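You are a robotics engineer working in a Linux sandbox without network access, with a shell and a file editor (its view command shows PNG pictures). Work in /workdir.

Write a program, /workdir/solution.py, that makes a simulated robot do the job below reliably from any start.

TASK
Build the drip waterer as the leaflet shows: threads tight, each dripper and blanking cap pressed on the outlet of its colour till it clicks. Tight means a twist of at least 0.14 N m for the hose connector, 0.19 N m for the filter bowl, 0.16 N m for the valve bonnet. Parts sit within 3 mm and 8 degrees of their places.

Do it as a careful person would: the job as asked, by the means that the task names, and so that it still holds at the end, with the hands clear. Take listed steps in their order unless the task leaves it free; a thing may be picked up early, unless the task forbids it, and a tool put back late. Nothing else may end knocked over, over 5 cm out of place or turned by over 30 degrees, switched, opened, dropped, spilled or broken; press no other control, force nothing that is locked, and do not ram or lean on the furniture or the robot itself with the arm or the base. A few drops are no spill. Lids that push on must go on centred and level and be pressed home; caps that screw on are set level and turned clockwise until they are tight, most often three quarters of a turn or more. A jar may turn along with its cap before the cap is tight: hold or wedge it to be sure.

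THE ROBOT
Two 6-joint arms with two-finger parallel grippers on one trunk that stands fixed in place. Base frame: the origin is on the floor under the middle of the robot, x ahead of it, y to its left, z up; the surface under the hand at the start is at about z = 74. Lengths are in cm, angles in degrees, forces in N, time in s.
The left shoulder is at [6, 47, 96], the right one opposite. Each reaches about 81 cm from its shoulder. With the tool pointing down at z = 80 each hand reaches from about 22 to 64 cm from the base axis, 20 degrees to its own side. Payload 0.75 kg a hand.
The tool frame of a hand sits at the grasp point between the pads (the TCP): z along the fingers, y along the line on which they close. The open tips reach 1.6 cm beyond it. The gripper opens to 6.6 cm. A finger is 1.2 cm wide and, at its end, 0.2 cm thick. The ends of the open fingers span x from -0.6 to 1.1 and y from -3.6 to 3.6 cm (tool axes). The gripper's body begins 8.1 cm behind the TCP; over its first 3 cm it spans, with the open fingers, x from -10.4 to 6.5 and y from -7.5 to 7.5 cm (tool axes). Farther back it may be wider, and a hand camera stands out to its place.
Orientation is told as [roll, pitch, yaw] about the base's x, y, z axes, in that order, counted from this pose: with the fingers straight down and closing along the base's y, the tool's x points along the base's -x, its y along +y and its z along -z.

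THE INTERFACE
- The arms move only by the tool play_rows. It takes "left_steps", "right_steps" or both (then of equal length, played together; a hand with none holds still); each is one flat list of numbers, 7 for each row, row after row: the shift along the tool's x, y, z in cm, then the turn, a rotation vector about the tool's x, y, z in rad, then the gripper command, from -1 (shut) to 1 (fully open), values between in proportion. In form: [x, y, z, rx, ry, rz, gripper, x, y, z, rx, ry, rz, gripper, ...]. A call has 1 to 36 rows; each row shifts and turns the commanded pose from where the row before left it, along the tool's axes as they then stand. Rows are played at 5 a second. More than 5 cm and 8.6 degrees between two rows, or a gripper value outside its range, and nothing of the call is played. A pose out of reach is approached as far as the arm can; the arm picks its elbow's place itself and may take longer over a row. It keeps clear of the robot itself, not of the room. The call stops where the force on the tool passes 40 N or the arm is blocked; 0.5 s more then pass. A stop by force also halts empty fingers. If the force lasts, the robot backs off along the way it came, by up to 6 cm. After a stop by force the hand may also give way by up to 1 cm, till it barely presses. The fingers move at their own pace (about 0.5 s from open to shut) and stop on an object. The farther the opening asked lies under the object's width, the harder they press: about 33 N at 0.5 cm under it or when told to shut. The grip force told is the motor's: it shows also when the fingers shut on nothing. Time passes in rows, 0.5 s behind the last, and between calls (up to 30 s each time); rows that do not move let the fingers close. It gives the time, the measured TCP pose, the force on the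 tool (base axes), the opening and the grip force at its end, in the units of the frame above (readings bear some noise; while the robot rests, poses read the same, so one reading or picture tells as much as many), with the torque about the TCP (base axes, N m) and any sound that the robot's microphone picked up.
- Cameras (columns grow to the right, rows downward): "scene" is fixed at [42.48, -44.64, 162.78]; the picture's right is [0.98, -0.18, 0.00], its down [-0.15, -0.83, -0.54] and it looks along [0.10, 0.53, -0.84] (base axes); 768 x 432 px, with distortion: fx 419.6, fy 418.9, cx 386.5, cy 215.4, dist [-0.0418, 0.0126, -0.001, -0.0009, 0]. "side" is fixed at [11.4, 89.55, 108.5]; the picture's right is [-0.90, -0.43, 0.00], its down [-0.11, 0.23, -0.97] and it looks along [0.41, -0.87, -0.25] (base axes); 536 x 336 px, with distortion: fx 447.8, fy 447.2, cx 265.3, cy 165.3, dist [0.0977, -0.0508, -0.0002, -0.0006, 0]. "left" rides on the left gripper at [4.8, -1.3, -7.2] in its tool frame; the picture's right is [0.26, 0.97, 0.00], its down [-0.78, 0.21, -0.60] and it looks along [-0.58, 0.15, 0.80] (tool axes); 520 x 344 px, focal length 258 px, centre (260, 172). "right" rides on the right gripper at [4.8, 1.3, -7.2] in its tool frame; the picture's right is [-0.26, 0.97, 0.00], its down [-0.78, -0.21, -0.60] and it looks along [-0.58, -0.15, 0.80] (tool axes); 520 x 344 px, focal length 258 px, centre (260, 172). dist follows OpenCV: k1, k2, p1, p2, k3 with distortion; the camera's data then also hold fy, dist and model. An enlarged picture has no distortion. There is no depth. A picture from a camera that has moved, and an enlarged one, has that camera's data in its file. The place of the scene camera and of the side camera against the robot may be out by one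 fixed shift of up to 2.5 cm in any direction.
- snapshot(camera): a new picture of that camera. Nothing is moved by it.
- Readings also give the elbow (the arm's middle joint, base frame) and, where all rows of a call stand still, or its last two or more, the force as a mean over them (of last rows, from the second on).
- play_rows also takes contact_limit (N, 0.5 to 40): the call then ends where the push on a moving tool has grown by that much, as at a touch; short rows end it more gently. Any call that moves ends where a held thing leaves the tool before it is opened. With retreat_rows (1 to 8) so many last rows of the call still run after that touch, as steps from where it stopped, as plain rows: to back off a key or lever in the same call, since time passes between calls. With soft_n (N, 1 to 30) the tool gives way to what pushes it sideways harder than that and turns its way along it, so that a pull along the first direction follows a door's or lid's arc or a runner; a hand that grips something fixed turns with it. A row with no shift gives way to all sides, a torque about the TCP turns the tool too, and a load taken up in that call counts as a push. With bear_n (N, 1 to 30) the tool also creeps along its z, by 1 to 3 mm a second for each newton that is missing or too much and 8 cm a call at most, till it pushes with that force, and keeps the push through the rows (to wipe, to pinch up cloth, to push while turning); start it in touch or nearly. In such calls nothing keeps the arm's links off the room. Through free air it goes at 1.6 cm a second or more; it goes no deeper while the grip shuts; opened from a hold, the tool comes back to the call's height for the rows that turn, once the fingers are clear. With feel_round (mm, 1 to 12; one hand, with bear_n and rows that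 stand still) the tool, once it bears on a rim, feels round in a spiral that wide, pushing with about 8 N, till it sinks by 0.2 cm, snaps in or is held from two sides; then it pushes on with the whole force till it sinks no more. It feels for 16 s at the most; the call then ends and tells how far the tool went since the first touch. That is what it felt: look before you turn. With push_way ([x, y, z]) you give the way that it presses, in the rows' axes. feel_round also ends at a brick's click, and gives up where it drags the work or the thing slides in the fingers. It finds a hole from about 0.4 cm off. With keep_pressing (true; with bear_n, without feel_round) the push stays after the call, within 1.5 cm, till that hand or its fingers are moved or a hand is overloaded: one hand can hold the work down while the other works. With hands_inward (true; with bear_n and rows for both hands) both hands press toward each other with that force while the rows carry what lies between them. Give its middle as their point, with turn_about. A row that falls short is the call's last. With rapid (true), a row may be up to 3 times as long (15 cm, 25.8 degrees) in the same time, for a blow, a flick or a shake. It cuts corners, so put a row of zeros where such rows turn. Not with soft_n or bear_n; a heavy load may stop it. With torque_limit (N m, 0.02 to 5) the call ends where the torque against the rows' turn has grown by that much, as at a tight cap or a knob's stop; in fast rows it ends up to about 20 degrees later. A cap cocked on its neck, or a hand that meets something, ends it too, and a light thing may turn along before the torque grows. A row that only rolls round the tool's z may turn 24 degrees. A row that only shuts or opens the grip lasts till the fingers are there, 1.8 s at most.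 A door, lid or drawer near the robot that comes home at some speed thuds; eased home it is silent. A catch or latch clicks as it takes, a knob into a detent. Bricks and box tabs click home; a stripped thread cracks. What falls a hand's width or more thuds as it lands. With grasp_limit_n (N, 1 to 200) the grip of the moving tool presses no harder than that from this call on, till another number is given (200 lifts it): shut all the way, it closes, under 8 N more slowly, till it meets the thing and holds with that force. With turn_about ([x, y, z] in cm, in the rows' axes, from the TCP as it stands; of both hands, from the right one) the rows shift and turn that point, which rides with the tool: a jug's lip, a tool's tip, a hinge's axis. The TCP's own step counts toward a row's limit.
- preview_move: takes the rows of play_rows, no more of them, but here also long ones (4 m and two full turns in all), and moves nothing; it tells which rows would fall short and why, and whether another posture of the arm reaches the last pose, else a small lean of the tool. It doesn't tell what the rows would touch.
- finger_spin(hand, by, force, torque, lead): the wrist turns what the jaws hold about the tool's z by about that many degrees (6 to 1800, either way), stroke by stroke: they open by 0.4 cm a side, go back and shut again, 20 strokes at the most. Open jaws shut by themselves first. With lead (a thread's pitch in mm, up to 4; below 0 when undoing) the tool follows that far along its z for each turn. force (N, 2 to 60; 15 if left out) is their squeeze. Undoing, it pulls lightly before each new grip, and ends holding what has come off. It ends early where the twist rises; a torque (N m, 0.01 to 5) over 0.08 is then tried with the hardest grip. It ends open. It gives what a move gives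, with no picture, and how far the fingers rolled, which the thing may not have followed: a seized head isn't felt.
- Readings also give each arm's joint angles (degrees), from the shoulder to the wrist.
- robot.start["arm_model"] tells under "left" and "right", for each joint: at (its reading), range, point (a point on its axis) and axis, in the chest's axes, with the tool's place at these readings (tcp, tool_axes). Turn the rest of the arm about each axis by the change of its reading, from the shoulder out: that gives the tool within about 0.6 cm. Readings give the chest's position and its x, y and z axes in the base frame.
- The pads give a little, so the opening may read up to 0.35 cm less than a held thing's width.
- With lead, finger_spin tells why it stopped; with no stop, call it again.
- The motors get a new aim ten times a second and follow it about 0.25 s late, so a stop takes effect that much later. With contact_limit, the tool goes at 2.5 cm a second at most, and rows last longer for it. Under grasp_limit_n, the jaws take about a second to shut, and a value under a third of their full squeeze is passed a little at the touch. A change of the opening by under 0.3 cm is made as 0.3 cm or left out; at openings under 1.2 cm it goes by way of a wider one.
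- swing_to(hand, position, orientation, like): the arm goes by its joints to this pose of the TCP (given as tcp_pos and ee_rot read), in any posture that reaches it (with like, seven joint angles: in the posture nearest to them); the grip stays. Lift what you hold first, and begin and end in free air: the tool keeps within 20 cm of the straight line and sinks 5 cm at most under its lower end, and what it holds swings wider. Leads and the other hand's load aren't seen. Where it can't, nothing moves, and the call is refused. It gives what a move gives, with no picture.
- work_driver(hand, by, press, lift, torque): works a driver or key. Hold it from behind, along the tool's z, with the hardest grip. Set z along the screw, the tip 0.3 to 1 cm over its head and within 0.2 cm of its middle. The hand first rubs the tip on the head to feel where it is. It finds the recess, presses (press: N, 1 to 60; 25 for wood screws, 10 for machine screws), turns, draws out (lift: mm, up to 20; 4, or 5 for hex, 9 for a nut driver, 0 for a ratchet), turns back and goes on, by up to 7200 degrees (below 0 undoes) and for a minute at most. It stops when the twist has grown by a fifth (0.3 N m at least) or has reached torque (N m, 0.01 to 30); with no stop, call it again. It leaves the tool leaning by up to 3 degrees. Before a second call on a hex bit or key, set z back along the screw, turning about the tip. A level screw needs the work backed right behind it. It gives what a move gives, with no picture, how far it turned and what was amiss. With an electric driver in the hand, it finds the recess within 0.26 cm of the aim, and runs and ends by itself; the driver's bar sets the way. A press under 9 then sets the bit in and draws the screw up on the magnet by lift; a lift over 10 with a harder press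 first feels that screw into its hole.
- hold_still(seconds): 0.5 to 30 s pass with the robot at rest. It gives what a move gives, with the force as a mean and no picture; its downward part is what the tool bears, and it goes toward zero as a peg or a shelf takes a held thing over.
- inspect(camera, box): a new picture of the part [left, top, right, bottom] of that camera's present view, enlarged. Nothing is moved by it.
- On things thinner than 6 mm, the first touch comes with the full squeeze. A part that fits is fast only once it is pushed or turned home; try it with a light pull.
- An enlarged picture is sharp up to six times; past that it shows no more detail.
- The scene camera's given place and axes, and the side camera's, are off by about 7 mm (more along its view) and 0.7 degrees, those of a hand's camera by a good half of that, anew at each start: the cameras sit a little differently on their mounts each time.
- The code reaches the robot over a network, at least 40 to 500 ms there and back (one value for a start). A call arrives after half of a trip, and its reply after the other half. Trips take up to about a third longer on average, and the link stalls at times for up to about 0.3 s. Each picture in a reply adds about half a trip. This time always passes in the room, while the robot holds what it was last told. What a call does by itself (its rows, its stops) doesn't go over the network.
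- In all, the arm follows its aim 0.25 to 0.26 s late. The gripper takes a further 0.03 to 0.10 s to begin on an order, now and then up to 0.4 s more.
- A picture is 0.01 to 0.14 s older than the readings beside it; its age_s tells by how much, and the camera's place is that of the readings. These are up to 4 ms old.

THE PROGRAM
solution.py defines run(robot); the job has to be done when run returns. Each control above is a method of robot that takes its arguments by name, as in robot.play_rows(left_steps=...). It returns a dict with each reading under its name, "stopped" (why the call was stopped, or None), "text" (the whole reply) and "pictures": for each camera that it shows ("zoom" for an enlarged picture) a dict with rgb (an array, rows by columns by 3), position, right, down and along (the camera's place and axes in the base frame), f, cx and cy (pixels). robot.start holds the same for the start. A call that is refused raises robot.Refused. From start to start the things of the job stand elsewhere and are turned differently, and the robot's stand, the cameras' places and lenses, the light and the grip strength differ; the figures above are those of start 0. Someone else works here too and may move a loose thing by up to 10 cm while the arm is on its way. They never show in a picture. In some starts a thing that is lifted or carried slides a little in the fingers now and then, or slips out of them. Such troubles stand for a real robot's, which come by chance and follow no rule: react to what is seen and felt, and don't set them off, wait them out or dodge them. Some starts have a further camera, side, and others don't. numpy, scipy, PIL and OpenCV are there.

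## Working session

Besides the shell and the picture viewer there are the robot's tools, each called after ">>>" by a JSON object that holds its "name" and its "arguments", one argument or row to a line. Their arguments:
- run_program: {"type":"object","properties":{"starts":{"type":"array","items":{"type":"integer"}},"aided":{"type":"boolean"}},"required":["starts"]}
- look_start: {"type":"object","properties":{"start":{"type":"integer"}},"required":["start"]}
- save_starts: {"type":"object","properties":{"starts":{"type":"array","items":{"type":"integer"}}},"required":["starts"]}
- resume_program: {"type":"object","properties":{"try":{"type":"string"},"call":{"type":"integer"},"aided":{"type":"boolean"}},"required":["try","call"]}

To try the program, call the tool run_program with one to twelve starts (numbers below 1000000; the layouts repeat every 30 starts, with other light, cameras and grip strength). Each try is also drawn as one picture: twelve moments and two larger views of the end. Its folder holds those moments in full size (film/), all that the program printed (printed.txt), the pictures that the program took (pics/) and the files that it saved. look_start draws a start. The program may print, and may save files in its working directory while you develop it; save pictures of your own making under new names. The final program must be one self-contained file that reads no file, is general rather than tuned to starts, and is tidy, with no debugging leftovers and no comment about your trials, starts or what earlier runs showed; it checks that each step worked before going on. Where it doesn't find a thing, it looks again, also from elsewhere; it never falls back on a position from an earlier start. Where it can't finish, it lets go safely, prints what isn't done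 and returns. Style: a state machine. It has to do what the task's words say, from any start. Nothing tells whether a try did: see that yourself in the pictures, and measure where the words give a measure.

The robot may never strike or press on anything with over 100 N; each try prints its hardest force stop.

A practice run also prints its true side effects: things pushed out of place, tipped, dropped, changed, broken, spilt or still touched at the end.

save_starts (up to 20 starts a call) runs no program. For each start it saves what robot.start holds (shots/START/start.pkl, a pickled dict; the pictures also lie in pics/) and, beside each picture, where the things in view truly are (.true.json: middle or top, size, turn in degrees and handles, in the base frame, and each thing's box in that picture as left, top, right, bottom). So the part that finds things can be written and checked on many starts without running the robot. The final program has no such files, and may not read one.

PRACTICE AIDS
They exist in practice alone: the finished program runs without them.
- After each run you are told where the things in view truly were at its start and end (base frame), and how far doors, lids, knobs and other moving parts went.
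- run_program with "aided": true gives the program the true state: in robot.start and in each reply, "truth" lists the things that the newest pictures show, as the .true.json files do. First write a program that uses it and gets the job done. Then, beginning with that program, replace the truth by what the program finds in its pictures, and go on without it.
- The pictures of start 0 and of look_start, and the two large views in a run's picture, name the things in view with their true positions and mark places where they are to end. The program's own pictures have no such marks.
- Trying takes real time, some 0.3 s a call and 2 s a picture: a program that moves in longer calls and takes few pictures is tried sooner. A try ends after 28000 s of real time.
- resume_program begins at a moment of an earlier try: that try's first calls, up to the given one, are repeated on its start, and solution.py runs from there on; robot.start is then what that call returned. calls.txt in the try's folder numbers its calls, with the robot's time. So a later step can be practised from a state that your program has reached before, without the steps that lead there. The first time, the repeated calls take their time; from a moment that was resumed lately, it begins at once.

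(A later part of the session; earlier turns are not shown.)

View /workdir/tmp/a.png

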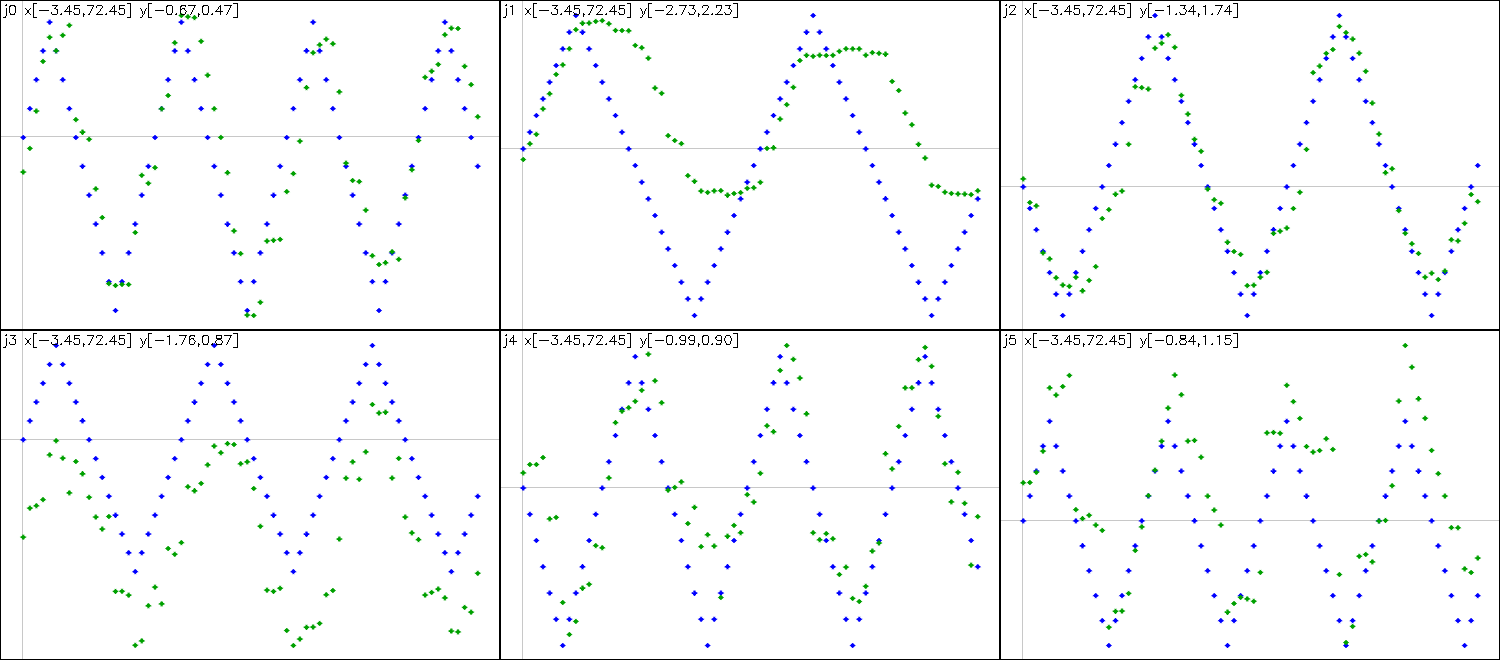

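View /workdir/tmp/b.png

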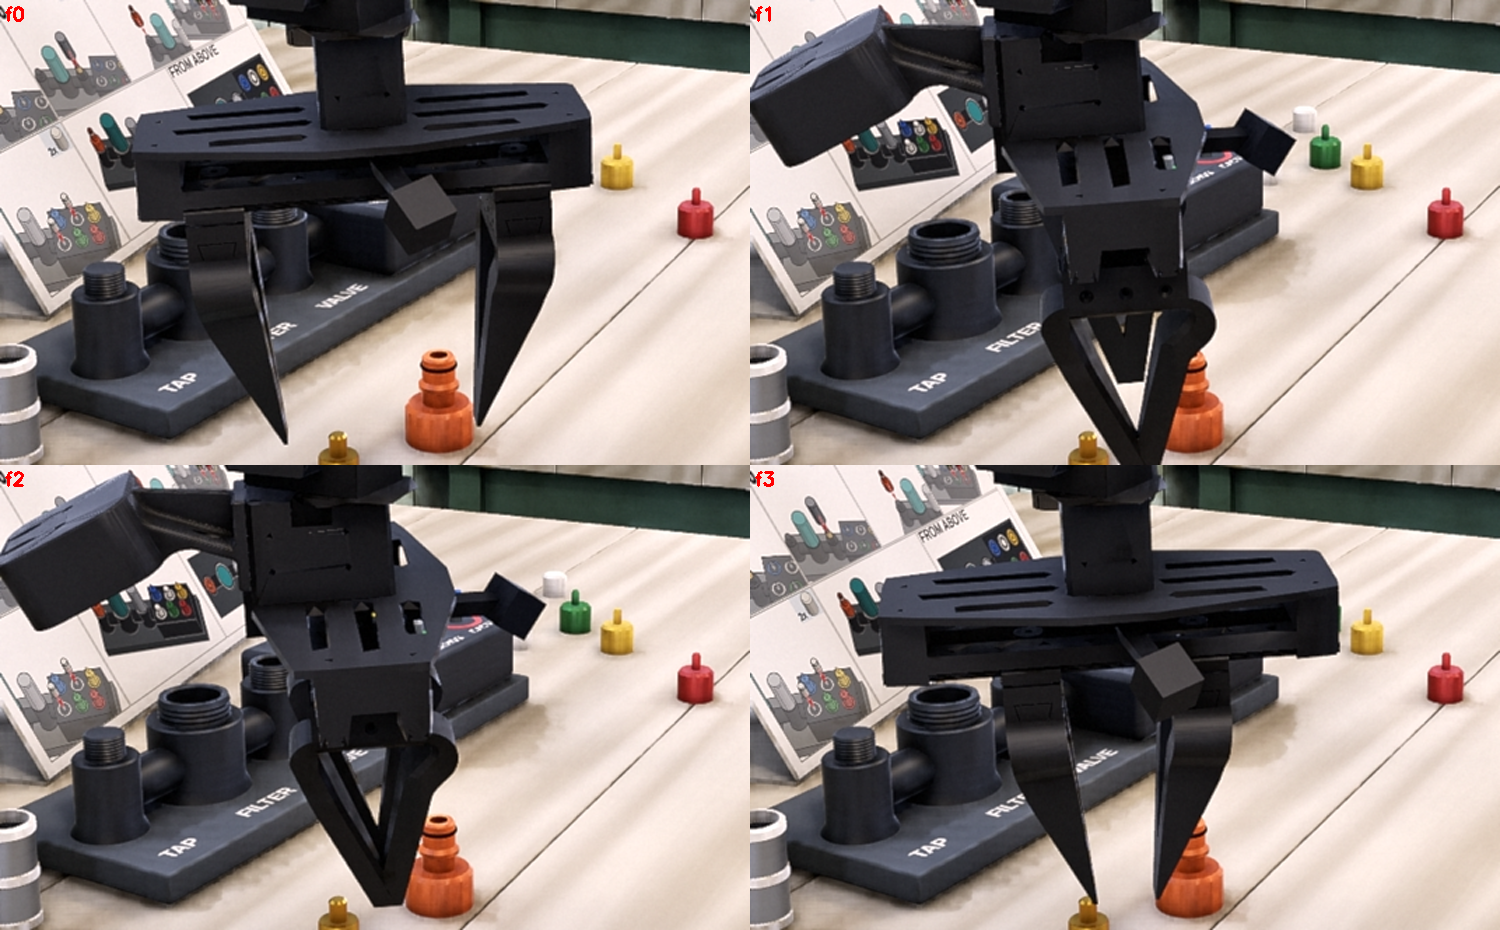

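```bash
cd /workdir; cat src/a_geometry.py src/c_picture.py src/d_manifold.py
```

```text
"""Builds the drip waterer of the leaflet with a two-armed robot.

Lengths are in cm, angles in rad and forces in N.  Poses are 4 x 4 matrices.
"""
import cv2
import numpy as np
from scipy.optimize import least_squares
from scipy.spatial.transform import Rotation

DEG = np.pi / 180
TABLE = 74.0
UP = np.array([0.0, 0.0, 1.0])
TOOL_DOWN = np.diag([-1.0, 1.0, -1.0])


# ---------------------------------------------------------------- geometry

def rot_x(a):
    c, s = np.cos(a), np.sin(a)
    return np.array([[1, 0, 0], [0, c, -s], [0, s, c]])


def rot_y(a):
    c, s = np.cos(a), np.sin(a)
    return np.array([[c, 0, s], [0, 1, 0], [-s, 0, c]])


def rot_z(a):
    c, s = np.cos(a), np.sin(a)
    return np.array([[c, -s, 0], [s, c, 0], [0, 0, 1]])


def turn(vector):
    return Rotation.from_rotvec(vector).as_matrix()


def turn_vector(matrix):
    return Rotation.from_matrix(matrix).as_rotvec()


def frame(rotation=None, position=(0, 0, 0)):
    pose = np.eye(4)
    if rotation is not None:
        pose[:3, :3] = rotation
    pose[:3, 3] = position
    return pose


def inverse(pose):
    return frame(pose[:3, :3].T, -pose[:3, :3].T @ pose[:3, 3])


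def apply(pose, points):
    return np.asarray(points, float) @ pose[:3, :3].T + pose[:3, 3]


def step_pose(step):
    """The pose made of a shift step[:3] and a turn step[3:]."""
    return frame(turn(step[3:]), step[:3])


def pose_step(pose):
    return np.concatenate([pose[:3, 3], turn_vector(pose[:3, :3])])


def shifted(pose, shift):
    return frame(pose[:3, :3], pose[:3, 3] + shift)


def norm(vector):
    return float(np.linalg.norm(vector))


def unit(vectors):
    vectors = np.asarray(vectors, float)
    return vectors / np.maximum(np.linalg.norm(vectors, axis=-1, keepdims=True), 1e-9)


def wrap(angle):
    return (angle + np.pi) % (2 * np.pi) - np.pi


def heading(vector):
    return float(np.arctan2(vector[1], vector[0]))


def angle_between(a, b):
    return float(np.arccos(np.clip(unit(a) @ unit(b), -1, 1)))


def turn_onto(a, b):
    """The smallest turn that takes direction a to direction b."""
    return turn(unit(np.cross(a, b)) * angle_between(a, b))


def circle(count):
    a = (np.arange(count) + 0.5) * 2 * np.pi / count
    return np.stack([np.cos(a), np.sin(a), 0 * a], -1)


def on_table(x, y, yaw=0.0):
    return frame(rot_z(yaw), (x, y, TABLE))


# ---------------------------------------------------------------- pictures

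class Picture:
    """A picture with its pinhole model; points are given in the camera's frame."""

    def __init__(self, data):
        self.f, self.centre = float(data["f"]), np.array([data["cx"], data["cy"]]) - 0.5
        self.rgb = np.ascontiguousarray(data["rgb"], np.uint8)
        if "dist" in data:
            seen = np.array([[self.f, 0, self.centre[0]], [0, data.get("fy", self.f), self.centre[1]], [0, 0, 1]])
            ideal = seen.copy()
            ideal[1, 1] = self.f
            self.rgb = cv2.undistort(self.rgb, seen, np.array(data["dist"], float), None, ideal)
        u, _, v = np.linalg.svd(np.array([data["right"], data["down"], data["along"]], float).T)
        self.pose = frame(u @ v, data["position"])
        self.size = np.array(self.rgb.shape[1::-1])
        self.colour = cv2.GaussianBlur(self.rgb.astype(np.float32), (0, 0), 0.6)
        self.value = self.colour.max(axis=2)
        self.hidden = np.zeros(self.value.shape, np.uint8)

    def project(self, points):
        return self.centre + self.f * points[..., :2] / np.maximum(points[..., 2:], 0.5)

    def rays(self, pixels):
        flat = (np.asarray(pixels, float) - self.centre) / self.f
        return np.concatenate([flat, np.ones_like(flat[..., :1])], -1)

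    def hide(self, points, margin):
        """Marks the convex hull of the points as covered."""
        hull = cv2.convexHull(np.round(self.project(points)).astype(np.int32))
        cv2.fillConvexPoly(self.hidden, hull, 1)
        cv2.polylines(self.hidden, [hull], True, 1, max(1, int(round(2 * margin * self.f))))

    def shows(self, pixels, border=2):
        inside = np.all((pixels >= border) & (pixels <= self.size - 1 - border), axis=-1)
        spot = np.clip(np.round(pixels), 0, self.size - 1).astype(int)
        return inside & (self.hidden[spot[..., 1], spot[..., 0]] == 0)


def sample(image, pixels):
    """Image values at a 2-d array of pixel positions."""
    return cv2.remap(image, np.ascontiguousarray(pixels, np.float32), None, cv2.INTER_LINEAR,
                     borderMode=cv2.BORDER_REPLICATE)


def peak(scores, offsets):
    """Place and height of the maximum of each row, and whether it lies inside the row."""
    rows = np.arange(len(scores))
    best = scores.argmax(axis=1)
    mid = np.clip(best, 1, scores.shape[1] - 2)
    a, b, c = scores[rows, mid - 1], scores[rows, mid], scores[rows, mid + 1]
    fraction = np.clip(0.5 * (a - c) / np.minimum(a - 2 * b + c, -1e-9), -1, 1)
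    return offsets[mid] + fraction * (offsets[1] - offsets[0]), b, best == mid


def normal_rows(picture, points, normals):
    """How the pixels move along their normals with a shift and a turn about the camera."""
    x, y, z = points.T
    by_shift = picture.f / z[:, None] * np.stack(
        [normals[:, 0], normals[:, 1], -(normals[:, 0] * x + normals[:, 1] * y) / z], -1)
    return np.hstack([by_shift, np.cross(points, by_shift)])


def image_normals(picture, points, tangents):
    along = unit(picture.project(points + 0.01 * tangents) - picture.project(points))
    return np.stack([along[:, 1], -along[:, 0]], -1)


def hits_cylinder(points, eye, centre, radius, top):
    """Whether an upright cylinder stands between each point and the eye above it."""
    way = eye - points
    last = np.clip((top - points[:, 2]) / np.maximum(way[:, 2], 1e-6), 0, 1)
    start = points[:, :2] - centre
    t = np.clip(-(start * way[:, :2]).sum(1) / np.maximum((way[:, :2] ** 2).sum(1), 1e-9), 0, last)
    return (last > 0) & (np.linalg.norm(start + t[:, None] * way[:, :2], axis=1) < radius)


def hits_box(points, eye, low, high):
    way = eye - points
    way = np.where(np.abs(way) < 1e-9, 1e-9, way)
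    a, b = (low - points) / way, (high - points) / way
    enter, leave = np.minimum(a, b).max(axis=1), np.maximum(a, b).min(axis=1)
    return (enter < leave) & (leave > 0) & (enter < 1)


# ---------------------------------------------------------------- the manifold
# Its frame: origin under the middle of the plate, x from the tap to the outlets, z up.

PLATE = np.array([17.5, 6.25, 1.5])
BLOCK = np.array([[2.4, -5.6, 0.0], [16.8, 5.6, 5.5]])
SHOULDER_Z, NECK_Z, POST_Z = 5.5, 6.65, 6.7
PORTS = {"tap": (-14.8, 1.7, 1.0), "filter": (-8.0, 2.6, 1.87), "valve": (-1.2, 1.85, 1.28)}
OUTLETS = [(x, y) for y in (2.6, -2.6) for x in (5.0, 9.6, 14.2)]
RING_RADIUS, RING_WIDTH = 1.495, 0.43

# Printed words (middle x, middle y, z, letter height), and the straight strokes of their letters.
WORDS = [("TAP", -14.8, -4.686, 1.52, 0.849), ("FILTER", -8.0, -4.686, 1.52, 0.849),
         ("VALVE", -1.2, -4.686, 1.52, 0.849), ("FERN", 5.0, 0.353, 5.53, 0.587),
         ("SHUT", 9.6, 0.353, 5.53, 0.587), ("BASIL", 14.2, 0.353, 5.53, 0.584),
         ("SHUT", 5.0, -4.847, 5.53, 0.587), ("POTHOS", 9.6, -4.847, 5.53, 0.55),
         ("CACTUS", 14.2, -4.847, 5.53, 0.55)]
STEM = (0.2, 0.1, 0.2, 0.9)
LETTERS = {
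    "A": (1.050, [(0.19, 0.15, 0.40, 0.75), (0.86, 0.15, 0.65, 0.75)]),
    "B": (1.050, [STEM, (0.35, 0.08, 0.65, 0.08), (0.35, 0.92, 0.6, 0.92)]),
    "C": (1.050, [(0.165, 0.35, 0.165, 0.65)]),
    "E": (0.969, [STEM, (0.4, 0.08, 0.85, 0.08), (0.4, 0.92, 0.82, 0.92)]),
    "F": (0.888, [STEM, (0.4, 0.92, 0.77, 0.92)]),
    "H": (1.050, [STEM, (0.85, 0.1, 0.85, 0.9), (0.38, 0.51, 0.67, 0.51)]),
    "I": (0.404, [STEM]),
    "L": (0.888, [STEM, (0.4, 0.08, 0.77, 0.08)]),
    "N": (1.050, [(0.19, 0.1, 0.19, 0.55), (0.86, 0.45, 0.86, 0.9)]),
    "O": (1.131, [(0.165, 0.35, 0.165, 0.65), (0.965, 0.35, 0.965, 0.65)]),
    "P": (0.969, [STEM, (0.35, 0.92, 0.6, 0.92)]),
    "R": (1.050, [STEM, (0.35, 0.92, 0.65, 0.92)]),
    "S": (0.969, []),
    "T": (0.888, [(0.444, 0.1, 0.444, 0.75), (0.08, 0.92, 0.8, 0.92)]),
    "U": (1.050, [(0.19, 0.35, 0.19, 0.9), (0.85, 0.35, 0.85, 0.9)]),
    "V": (0.969, [(0.16, 0.85, 0.35, 0.33), (0.81, 0.85, 0.62, 0.33)]),
}
KERNED = ("TA", "LT", "VA", "LV")


def printed_lines():
    """Points, tangents and widths of the bright lines printed on the manifold."""
    points, tangents, widths = [], [], []
    for word, x, y, z, height in WORDS:
        pen, strokes = 0.0, []
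        for i, letter in enumerate(word):
            advance, shape = LETTERS[letter]
            strokes += [np.add(stroke, (pen, 0, pen, 0)) for stroke in shape]
            pen += advance - (0.108 if word[i:i + 2] in KERNED else 0)
        for stroke in strokes:
            a, b = (np.append((end - (pen / 2, 0.5)) * height + (x, y), z) for end in (stroke[:2], stroke[2:]))
            count = int(np.ceil(norm(b - a) / 0.22))
            for t in (np.arange(count) + 0.5) / count:
                points.append(a + t * (b - a))
                tangents.append(unit(b - a))
                widths.append(0.2 * height)
    for x, y in OUTLETS:
        for way in circle(28):
            points.append(way * RING_RADIUS + (x, y, 5.53))
            tangents.append(np.cross(UP, way))
            widths.append(RING_WIDTH)
    return np.array(points), np.array(tangents), np.array(widths)


def plate_border():
    """Points on the plate's border at table height, with their outward directions."""
    points, outward = [], []
    for axis in (0, 1):
        for sign in (-1, 1):
            for t in np.arange(0.6 - PLATE[1 - axis], PLATE[1 - axis] - 0.5, 0.7):
                point, way = np.zeros(3), np.zeros(3)
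                point[axis], point[1 - axis], way[axis] = sign * PLATE[axis], t, sign
                points.append(point)
                outward.append(way)
    return np.array(points), np.array(outward)


LINE_POINTS, LINE_TANGENTS, LINE_WIDTHS = printed_lines()
BORDER_POINTS, BORDER_OUTWARD = plate_border()
BODY_CYLINDERS = ([((x, 0), radius, SHOULDER_Z) for x, radius, _ in PORTS.values()]
                  + [((x, 0), radius, NECK_Z) for x, _, radius in PORTS.values()]
                  + [(outlet, 0.5, POST_Z) for outlet in OUTLETS])


def unblocked(points, eye, mounted):
    """Which points the eye sees past the manifold's body and the (centre, radius, top) cylinders on it."""
    blocked = hits_box(points, eye, BLOCK[0], BLOCK[1]) | hits_box(points, eye, (-15, -1.3, 0), (3, 1.3, 4.8))
    for centre, radius, top in BODY_CYLINDERS + list(mounted):
        blocked |= hits_cylinder(points, eye, centre, radius + 0.15, top)
    return ~blocked


def plate_outline(eye, mounted):
    """The visible outline of the plate: its lower edge on the sides that face the eye, else its upper edge."""
    sight = unit(eye - BORDER_POINTS)
    facing = (sight * BORDER_OUTWARD).sum(1)
    side_on = np.sqrt(facing ** 2 + sight[:, 2] ** 2)
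    bevel = 0.2
    points = BORDER_POINTS - bevel * BORDER_OUTWARD + np.where(facing > 0, bevel, PLATE[2] - bevel)[:, None] * UP
    points = points + bevel * (sight[:, 2:] * BORDER_OUTWARD - facing[:, None] * UP) / side_on[:, None]
    keep = unblocked(points, eye, mounted) & unblocked(points + 0.5 * BORDER_OUTWARD, eye, mounted)
    return points[keep], BORDER_OUTWARD[keep]


def search_manifold(picture, guess, covariance, mounted):
    """Coarse manifold poses in the camera's frame: an annealed random search about the guess."""
    eye = inverse(guess)[:3, 3]
    bright = LINE_POINTS[unblocked(LINE_POINTS, eye, mounted)][::2]
    border, outward = plate_outline(eye, mounted)
    points = apply(guess, np.vstack([bright, border - 0.45 * outward, border + 0.45 * outward]))
    cuts = np.cumsum([len(bright), len(border)])
    scale = picture.f / norm(eye)
    size = int(0.9 * scale) | 1
    ground = cv2.morphologyEx(picture.value, cv2.MORPH_OPEN, np.ones((size, size), np.uint8))
    level = 0.5 * np.percentile(picture.value[picture.hidden == 0], 90)
    dark = np.clip((level - ground) / (0.3 * level) + 0.5, 0, 1).astype(np.float32)
    lines = (np.clip((picture.value - ground) / (0.8 * level) - 0.2, 0, 1) * dark).astype(np.float32)
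    shown = (picture.hidden == 0).astype(np.float32)
    random = np.random.default_rng(0)
    root = np.linalg.cholesky(covariance)
    draws = random.normal(size=(2500, 6)) * 1.2
    draws[0] = 0
    for stage, blur in enumerate((0.7, 0.6, 0.5, 0.4, 0.3, 0.25, 0.2, 0.15, 0.12, 0.1)):
        maps = [np.pad(cv2.GaussianBlur(m * shown, (0, 0), blur * scale), 1) for m in (lines, dark - 0.5)]
        steps = draws @ root.T
        moved = np.einsum("kij,nj->kni", Rotation.from_rotvec(steps[:, 3:]).as_matrix(), points) + steps[:, None, :3]
        on_lines, inside, outside = np.split(picture.project(moved) + 1, cuts, axis=1)
        scores = 3 * sample(maps[0], on_lines).sum(1) - 0.5 * (draws ** 2).sum(1)
        if len(border):
            scores += sample(maps[1], inside).sum(1) - sample(maps[1], outside).sum(1)
        elite = draws[np.argsort(-scores)[:40]]
        spread = np.cov(elite.T) * 0.4 + np.eye(6) * (0.1 * blur) ** 2
        draws = np.vstack([elite, np.repeat(elite, 15, 0) + random.multivariate_normal(np.zeros(6), spread, 600)])
    return step_pose(root @ elite[0]) @ guess


def manifold_marks(picture, pose, mounted, reach):
    """Finds the printed lines and the plate's outline within reach (cm) of where the pose puts them.

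    Gives the model points, the image normals, the pixels found, their weights, which of them are
    printed lines, and the number of line points that should have shown."""
    eye = inverse(pose)[:3, 3]
    free = unblocked(LINE_POINTS, eye, mounted)
    border, outward = plate_outline(eye, mounted)
    model = np.vstack([LINE_POINTS[free], border])
    across = np.vstack([np.cross(LINE_TANGENTS[free], UP), outward]) @ pose[:3, :3].T
    widths = np.concatenate([LINE_WIDTHS[free], np.full(len(border), 0.2)])
    is_line = np.arange(len(model)) < free.sum()
    points = apply(pose, model)
    pixels = picture.project(points)
    normals = image_normals(picture, points, np.cross(pose[:3, 2], across))
    per_cm = ((picture.project(points + 0.01 * across) - pixels) * normals).sum(1) * 100
    normals, per_cm = normals * np.sign(per_cm)[:, None], np.abs(per_cm)
    flank = np.maximum(widths * per_cm, 1.6)
    keep = (picture.shows(pixels + normals * flank[:, None]) & picture.shows(pixels - normals * flank[:, None])
            & (points[:, 2] > 3) & (widths * per_cm > 0.9))
    model, pixels, normals, per_cm, flank, is_line = (a[keep] for a in (model, pixels, normals, per_cm, flank, is_line))
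    if not len(model):
        return model, normals, pixels, per_cm, is_line, 0
    offsets = np.linspace(-1, 1, 21)
    span = np.maximum(reach * per_cm, 1.5)

    def profile(shift):
        distance = offsets * span[:, None] + (shift * flank)[:, None]
        return sample(picture.value, pixels[:, None] + distance[..., None] * normals[:, None])

    left, right = profile(-1), profile(1)
    middle = (profile(-0.4) + profile(0) + profile(0.4)) / 3
    scores = np.where(is_line[:, None], middle - (left + right) / 2, (profile(0.5) - profile(-0.5)))
    place, height, inner = peak(scores, offsets)
    best = np.arange(len(model)), scores.argmax(axis=1)
    clear = np.where(is_line, (middle - np.maximum(left, right))[best] > 0.3 * height, left[best] < 0.6 * right[best])
    good = inner & clear & (height > 12)
    weights = np.where(is_line, 1.0, 0.3) / (0.3 + 0.012 * per_cm) ** 2
    found = pixels + (place * span)[:, None] * normals
    return model[good], normals[good], found[good], weights[good], is_line[good], int(is_line.sum())


def fit_manifold(pictures, guess, covariance, mounted=(), start=None):
    """The manifold's pose in the camera's frame, its information matrix and the share of lines found."""
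    pose = guess if start is None else start
    prior = np.linalg.inv(covariance)
    information, matched, expected = np.zeros((6, 6)), 0, 0
    for reach in (0.35, 0.25, 0.15, 0.1, 0.1):
        marks = [manifold_marks(picture, pose, mounted, reach) for picture in pictures]
        for _ in range(3):
            information, pull, matched = np.zeros((6, 6)), np.zeros(6), 0
            for picture, (model, normals, found, weights, is_line, _) in zip(pictures, marks):
                points = apply(pose, model)
                miss = ((found - picture.project(points)) * normals).sum(1)
                rows = normal_rows(picture, points, normals)
                tolerance = 0.25 * reach * picture.f / points[:, 2] + 0.15
                robust = weights / (1 + (miss / tolerance) ** 2) ** 2
                information += rows.T @ (rows * robust[:, None])
                pull += rows.T @ (miss * robust)
                matched += int((is_line & (np.abs(miss) < 1.5 * tolerance)).sum())
            pull -= prior @ pose_step(pose @ inverse(guess))
            pose = step_pose(np.linalg.solve(information + prior, pull)) @ pose
        expected = sum(mark[5] for mark in marks)
    return pose, information, matched, expected
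```

```bash
cd /workdir; cat dev/lib1.py dev/load.py dev/mont.py; cat tmp/t7.py; sed -n '71,200p' solution.py
```

```text
import numpy as np, cv2, pickle, time
from scipy.spatial.transform import Rotation as Rot
np.set_printoptions(precision=2,suppress=True,linewidth=200)
VERBOSE=False
R0=np.diag([-1.,1.,-1.])
def T_of(R=None,p=(0,0,0)):
    T=np.eye(4);T[:3,:3]=np.eye(3) if R is None else R;T[:3,3]=p;return T
def rx(a): c,s=np.cos(a),np.sin(a);return np.array([[1,0,0],[0,c,-s],[0,s,c]])
def ry(a): c,s=np.cos(a),np.sin(a);return np.array([[c,0,s],[0,1,0],[-s,0,c]])
def rz(a): c,s=np.cos(a),np.sin(a);return np.array([[c,-s,0],[s,c,0],[0,0,1]])
def rpy(r): return Rot.from_euler('xyz',r,degrees=True).as_matrix()@R0
def torpy(R): return Rot.from_matrix(R@R0.T).as_euler('xyz',degrees=True)
def rotvec(R): return Rot.from_matrix(R).as_rotvec()
EL=np.array([5.955,0,30.]);FA=30.;HL=19.98
def chain(S,q):
    R1=rz(q[0]);R2=R1@ry(q[1]);E=S+R2@EL;R3=R2@ry(q[2]);W=E+R3[:,2]*FA;R4=R3@rz(q[3]);R5=R4@ry(q[4]);R6=R5@rz(q[5])
    return T_of(R6,W+R6[:,2]*HL),np.array([S,S,E,W,W,W]),np.array([R1[:,2],R1[:,1],R1[:,1],R3[:,2],R4[:,1],R5[:,2]])
def fk(S,q): return chain(S,q)[0]
def jac(S,q):
    T,P,A=chain(S,q);return np.vstack([np.cross(A,T[:3,3]-P).T,A.T])
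def ik(S,T):
    W=T[:3,3]-HL*T[:3,2]-S;q1=np.arctan2(W[1],W[0]);r=np.hypot(W[0],W[1]);d=np.linalg.norm(W);a=np.linalg.norm(EL);b=np.arctan2(EL[0],EL[2])
    c=(d*d-a*a-FA*FA)/(2*a*FA)
    if c>0.995: return None
    e=np.arccos(c);q2=np.arctan2(r,W[2])-np.arctan2(FA*np.sin(e),a+FA*np.cos(e))-b;q3=e+b
    M=(rz(q1)@ry(q2+q3)).T@T[:3,:3]
    return np.array([q1,q2,q3,np.arctan2(M[1,2],M[0,2]),np.arccos(M[2,2]),np.arctan2(M[2,1],-M[2,0])])
def pose(p,az,tilt=0,spin=0):
    return T_of(rz(np.radians(az))@ry(-np.radians(tilt))@rz(np.radians(spin))@R0,p)
class Arm:
    def __init__(s,robot,side,log):
        s.robot=robot;s.side=side;s.log=log;sg=1 if side=='right' else -1
        s.S=np.array([6,-47.*sg,96]);s.sign=np.array([sg,1,1,sg,1,sg]);s.read(robot.start);s.C=s.T.copy();s.g=1.0
    def read(s,r):
        s.T=T_of(rpy(r[s.side+'_ee_rot']),r[s.side+'_tcp_pos']);s.q=np.radians(np.delete(r[s.side+'_joint angles'],2))*s.sign
        s.F=np.array(r[s.side+'_force']);s.M=np.array(r[s.side+'_ft_torque']);s.w=r[s.side+'_grip_width'];s.E=np.array(r[s.side+'_elbow']);s.last=r;s.t=r['time_s']
    def play(s,Ts,g=None,tag='',**kw):
        if g is not None: s.g=g
        rows=[];C=s.C
        for T in Ts:
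            D=np.linalg.inv(C)@T;rows.append(list(D[:3,3])+list(rotvec(D[:3,:3]))+[s.g]);C=T
        for i in range(0,len(rows),36):
            r=s.robot.play_rows(**{s.side+'_steps':[float(v) for row in rows[i:i+36] for v in row]},**kw)
            if r['stopped']: break
        s.C=C.copy();s.read(r)
        s.log.append(dict(tag=tag,kind='move',side=s.side,C=s.C.copy(),Cs=[T.copy() for T in Ts[-3:]],r={k:v for k,v in r.items() if k!='pictures'}))
        if VERBOSE: print(s.side,tag,'t',s.t,'cmd',C[:3,3],torpy(C[:3,:3]),'err',s.T[:3,3]-C[:3,3],np.degrees(rotvec(s.T[:3,:3]@C[:3,:3].T)),'F',s.F,s.M,'w',s.w,r['stopped'] or '',[l for l in r['text'].split('\n') if not l.startswith(('left','right','chest','time'))])
        return r
    def line(s,T,step=3.,ang=7.,hold=0,**kw):
        rv=rotvec(s.C[:3,:3].T@T[:3,:3]);d=T[:3,3]-s.C[:3,3]
        n=int(max(1,np.ceil(np.linalg.norm(d)/step),np.ceil(np.degrees(np.linalg.norm(rv))/ang)))
        Ts=[T_of(s.C[:3,:3]@Rot.from_rotvec(rv*k/n).as_matrix(),s.C[:3,3]+d*k/n) for k in range(1,n+1)]
        return s.play(Ts+[T]*hold,**kw)
    def joints(s,q,step=3.,ang=7.,hold=0,**kw):
        q0=ik(s.S,s.C);n=1
        while True:
            Ts=[fk(s.S,q0+(q-q0)*k/n) for k in range(n+1)]
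            if all(np.linalg.norm(a[:3,3]-b[:3,3])<step and np.degrees(np.linalg.norm(rotvec(a[:3,:3].T@b[:3,:3])))<ang for a,b in zip(Ts,Ts[1:])): break
            n+=1
        return s.play(Ts[1:]+[Ts[-1]]*hold,**kw)
    def shot(s,tag,box=None,cam=None):
        cam=cam or s.side
        r=s.robot.inspect(camera=cam,box=[int(b) for b in box]) if box is not None else s.robot.snapshot(camera=cam)
        p=r['pictures']['zoom' if box is not None else cam]
        s.log.append(dict(tag=tag,kind='pic',side=s.side,cam=cam,pic=p,T=s.T.copy(),q=s.q.copy(),E=s.E.copy(),w=s.w,F=s.F,M=s.M,C=s.C.copy(),box=box,truth=r.get('truth')))
        return p
def manT(truth):
    m=[t for t in truth if t['name']=='drip manifold'][0]
    return T_of(rz(np.radians(m['yaw'])),[m['centre'][0],m['centre'][1],74])
def tf(T,X): return np.asarray(X)@T[:3,:3].T+T[:3,3]
import glob,pickle,sys,time
import numpy as np
np.set_printoptions(precision=2,suppress=True,linewidth=200)
for _f in sorted(glob.glob('/workdir/src/*.py')): exec(compile(open(_f).read(),_f,'exec'))
sys.path.insert(0,'/workdir/dev')
from mont import mont
def manT(truth):
    m=[t for t in truth if t['name']=='drip manifold'][0]
    return on_table(m['centre'][0],m['centre'][1],m['yaw']*DEG)
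def dots(im,px,col,k=1,r=1):
    for p in np.reshape(px,(-1,2)):
        if np.all(np.abs(p)<5000): cv2.circle(im,tuple(np.int32(np.round(((p+.5)*k-.5)*8))),int(r*8),col,-1,cv2.LINE_AA,3)
def bgr(p,k=1,g=1):
    im=cv2.resize(p.rgb[:,:,::-1],None,fx=k,fy=k,interpolation=cv2.INTER_CUBIC)
    return np.ascontiguousarray((255*(im/255.)**g).astype(np.uint8))
def plot(series,w=500,h=330,title=''):
    im=np.full((h,w,3),255,np.uint8);A=np.vstack([np.c_[x,y] for x,y in series]);lo,hi=A.min(0),A.max(0);lo,hi=lo-.05*(hi-lo)-1e-9,hi+.05*(hi-lo)+1e-9
    P=lambda a:np.c_[(a[:,0]-lo[0])/(hi[0]-lo[0])*w,(hi[1]-a[:,1])/(hi[1]-lo[1])*h]
    o=P(np.zeros((1,2)))[0].clip(-9,5000).astype(int);cv2.line(im,(o[0],0),(o[0],h),(200,200,200));cv2.line(im,(0,o[1]),(w,o[1]),(200,200,200))
    cols=[(255,0,0),(0,160,0),(0,0,255),(200,0,200),(0,160,200),(200,160,0),(0,0,0),(120,120,120)]
    for k,(x,y) in enumerate(series): dots(im,P(np.c_[x,y]),cols[k%8],r=2)
    cv2.putText(im,f'{title} x[{lo[0]:.2f},{hi[0]:.2f}] y[{lo[1]:.2f},{hi[1]:.2f}]',(3,14),0,.45,(0,0,0));cv2.rectangle(im,(0,0),(w-1,h-1),(0,0,0));return im
import sys,pickle,cv2,numpy as np
def mont(ims,cols=2,w=760,labels=None):
    out=[]
    h=max(int(round(i.shape[0]*w/i.shape[1])) for i in ims)
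    for k,i in enumerate(ims):
        j=cv2.resize(i,(w,int(round(i.shape[0]*w/i.shape[1]))),interpolation=cv2.INTER_AREA if i.shape[1]>w else cv2.INTER_CUBIC)
        j=np.pad(j,((0,h-j.shape[0]),(0,0),(0,0)))
        if labels: cv2.putText(j,str(labels[k]),(5,20),0,0.6,(0,0,255),2)
        out.append(j)
    while len(out)%cols: out.append(np.zeros_like(out[0]))
    return np.vstack([np.hstack(out[i:i+cols]) for i in range(0,len(out),cols)])
if __name__=='__main__':
    log=pickle.load(open(sys.argv[1],'rb'))
    sel=sys.argv[2].split(',')
    cols=int(sys.argv[3]) if len(sys.argv)>3 else 2
    es=[e for s in sel for e in log if e['tag']==s]
    for e in es: print(e['tag'],e['pic']['rgb'].shape,e['pic']['f'],e['pic']['cx'],e['pic']['cy'])
    cv2.imwrite('tmp/a.png',mont([np.ascontiguousarray(e['pic']['rgb'][:,:,::-1]) for e in es],cols,1500//cols,[e['tag'] for e in es]))
exec(open('dev/load.py').read())
import lib1
from lib1 import fk,chain,jac,ik
out=pickle.load(open('tmp/cal.pkl','rb'))
def qfit(e,S):
    def res(q):
        T,P,A=chain(S,q)
        return np.concatenate([(q-e['q'])/DEG/.03,(T[:3,3]-e['T'][:3,3])/.004,turn_vector(T[:3,:3]@e['T'][:3,:3].T)/DEG/.03,(P[2]-e['E'])/.004])
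    r=least_squares(res,e['q']);return r.x,r.fun
def grav(S,q):
    T,P,A=chain(S,q)
    ms=[(1,(P[1]+P[2])/2,.8),(2,(P[2]+P[3])/2,.7),(5,T[:3,3]-12*T[:3,2]-1.0*T[:3,0],1.0)]
    return np.array([sum(A[j]@np.cross(c-P[j],-9.81*m*UP) for k,c,m in ms if k>=j) for j in range(6)])/100
for s in out:
  for side in ('left','right'):
    O=[o for o in out[s] if o['e']['side']==side];S=np.array([6,47. if side=='left' else -47.,96])
    for o in O:
        e=o['e'];o['q'],f=qfit(e,S);o['g']=grav(S,o['q']);o['tau']=jac(S,o['q']).T@np.concatenate([e['F']/100,e['M']]);o['dq']=(ik(S,e['C'])-o['q'])
        o['L']=np.linalg.cholesky(np.linalg.inv(np.linalg.inv(o['info'])+np.diag([.02]*3+[.0005]*3)**2)).T
    mount=inverse(O[0]['e']['T'])@O[0]['e']['cam']
    for name,use in (('off',()),('grav',('g',)),('grav+tau',('g','tau'))):
        def res(x,raw=False):
            M=O[0]['M']@frame(rot_z(x[12]),(x[13],x[14],0));r=[]
            for o in O:
                q=o['q']+x[:6]
                for k,u in enumerate(use): q=q+x[15+6*k:21+6*k]*o[u]
                Tt=fk(S,q);C=Tt@mount@step_pose(x[6:12]);d=pose_step(o['T']@inverse(inverse(C)@M))
                if raw:
                    Tm=M@inverse(o['T'])@inverse(mount@step_pose(x[6:12]));r.append(np.concatenate([Tm[:3,3]-Tt[:3,3],turn_vector(Tm[:3,:3]@Tt[:3,:3].T)/DEG]))
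                else: r.append(o['L']@d)
            if raw: return np.array(r)
            return np.concatenate(r+[x[:6]/.1,x[6:9]/.4,x[9:12]/.007,x[12:15]/[.005,.04,.04],x[15:]/.05])
        r=least_squares(res,np.zeros(15+6*len(use)));x=r.x
        print(s,side,name,'chi %.2f'%np.sqrt(np.mean(r.fun**2)),'rms',res(x,True).std(0),*(('off',x[:6]/DEG,'cam',x[6:9],x[9:12]/DEG,x[15:]/DEG) if name!='grav' else ()))
pickle.dump(out,open('tmp/cal2.pkl','wb'))
import matplotlib;matplotlib.use('Agg');import matplotlib.pyplot as plt
f,ax=plt.subplots(2,6,figsize=(16,6))
for s in out:
  for side in ('left','right'):
    O=[o for o in out[s] if o['e']['side']==side]
    for j in range(6):
        ax[0,j].plot([o['dq'][j]/DEG for o in O],[o['tau'][j] for o in O],'.');ax[1,j].plot([o['g'][j] for o in O],[o['dq'][j]/DEG for o in O],'.')
plt.tight_layout();plt.savefig('tmp/a.png',dpi=90)
def run(robot):
    log=[]
    try: main(robot,log)
    finally: pickle.dump(log,open('log.pkl','wb'))
def main(robot,log):
    rng=np.random.default_rng(1)
    L=Arm(robot,'left',log); Rr=Arm(robot,'right',log)
    Rr.line(pose([25,-35,110],0))
    c=robot.start['pictures']['side']
    for k,(sp,g) in enumerate(((0,1),(90,1),(90,-0.4),(0,-0.4))):
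        X=np.array([38,42,86.]);d=X-c['position'];az=np.degrees(np.arctan2(d[1],d[0]))
        L.joints(ik(L.S,pose(X,az+sp,0,0)),g=g,hold=3)
        d=X+[0,0,4]-c['position'];u=c['cx']+c['f']*(d@c['right'])/(d@c['along']);v=c['cy']+c['f']*(d@c['down'])/(d@c['along'])
        L.shot(f'f{k}',[u-100,v-63,u+100,min(v+63,336)],'side')
    q0=ik(L.S,pose([50,25,88],-20));L.joints(q0,hold=3,g=1)
    for k in range(3): L.play([L.C]*5,tag='hold')
    q=q0.copy()
    for k in range(70):
        s=np.array([1 if (k+ph)%per<per/2 else -1 for per,ph in ((20,5),(36,9),(28,21),(24,6),(22,15),(18,4))])
        q=q+s*np.radians([.1,.25,.2,.15,.15,.15]);L.play([fk(L.S,q)]*2,tag='tri')
    for k in range(3): L.play([L.C]*5,tag='hold')
    for k in range(12):
        q=q0+np.radians(rng.normal(size=6)*2)
        L.joints(q);A=np.radians([.6,1.7,1.2,1,1,1])*[1,1,-1,1,1,1];n=10
        L.play([fk(L.S,q+A*(1-i/n)*(-1)**i) for i in range(n)]+[fk(L.S,q)]*2,tag='dith')
    pickle.dump(log,open('log.pkl','wb'))
```

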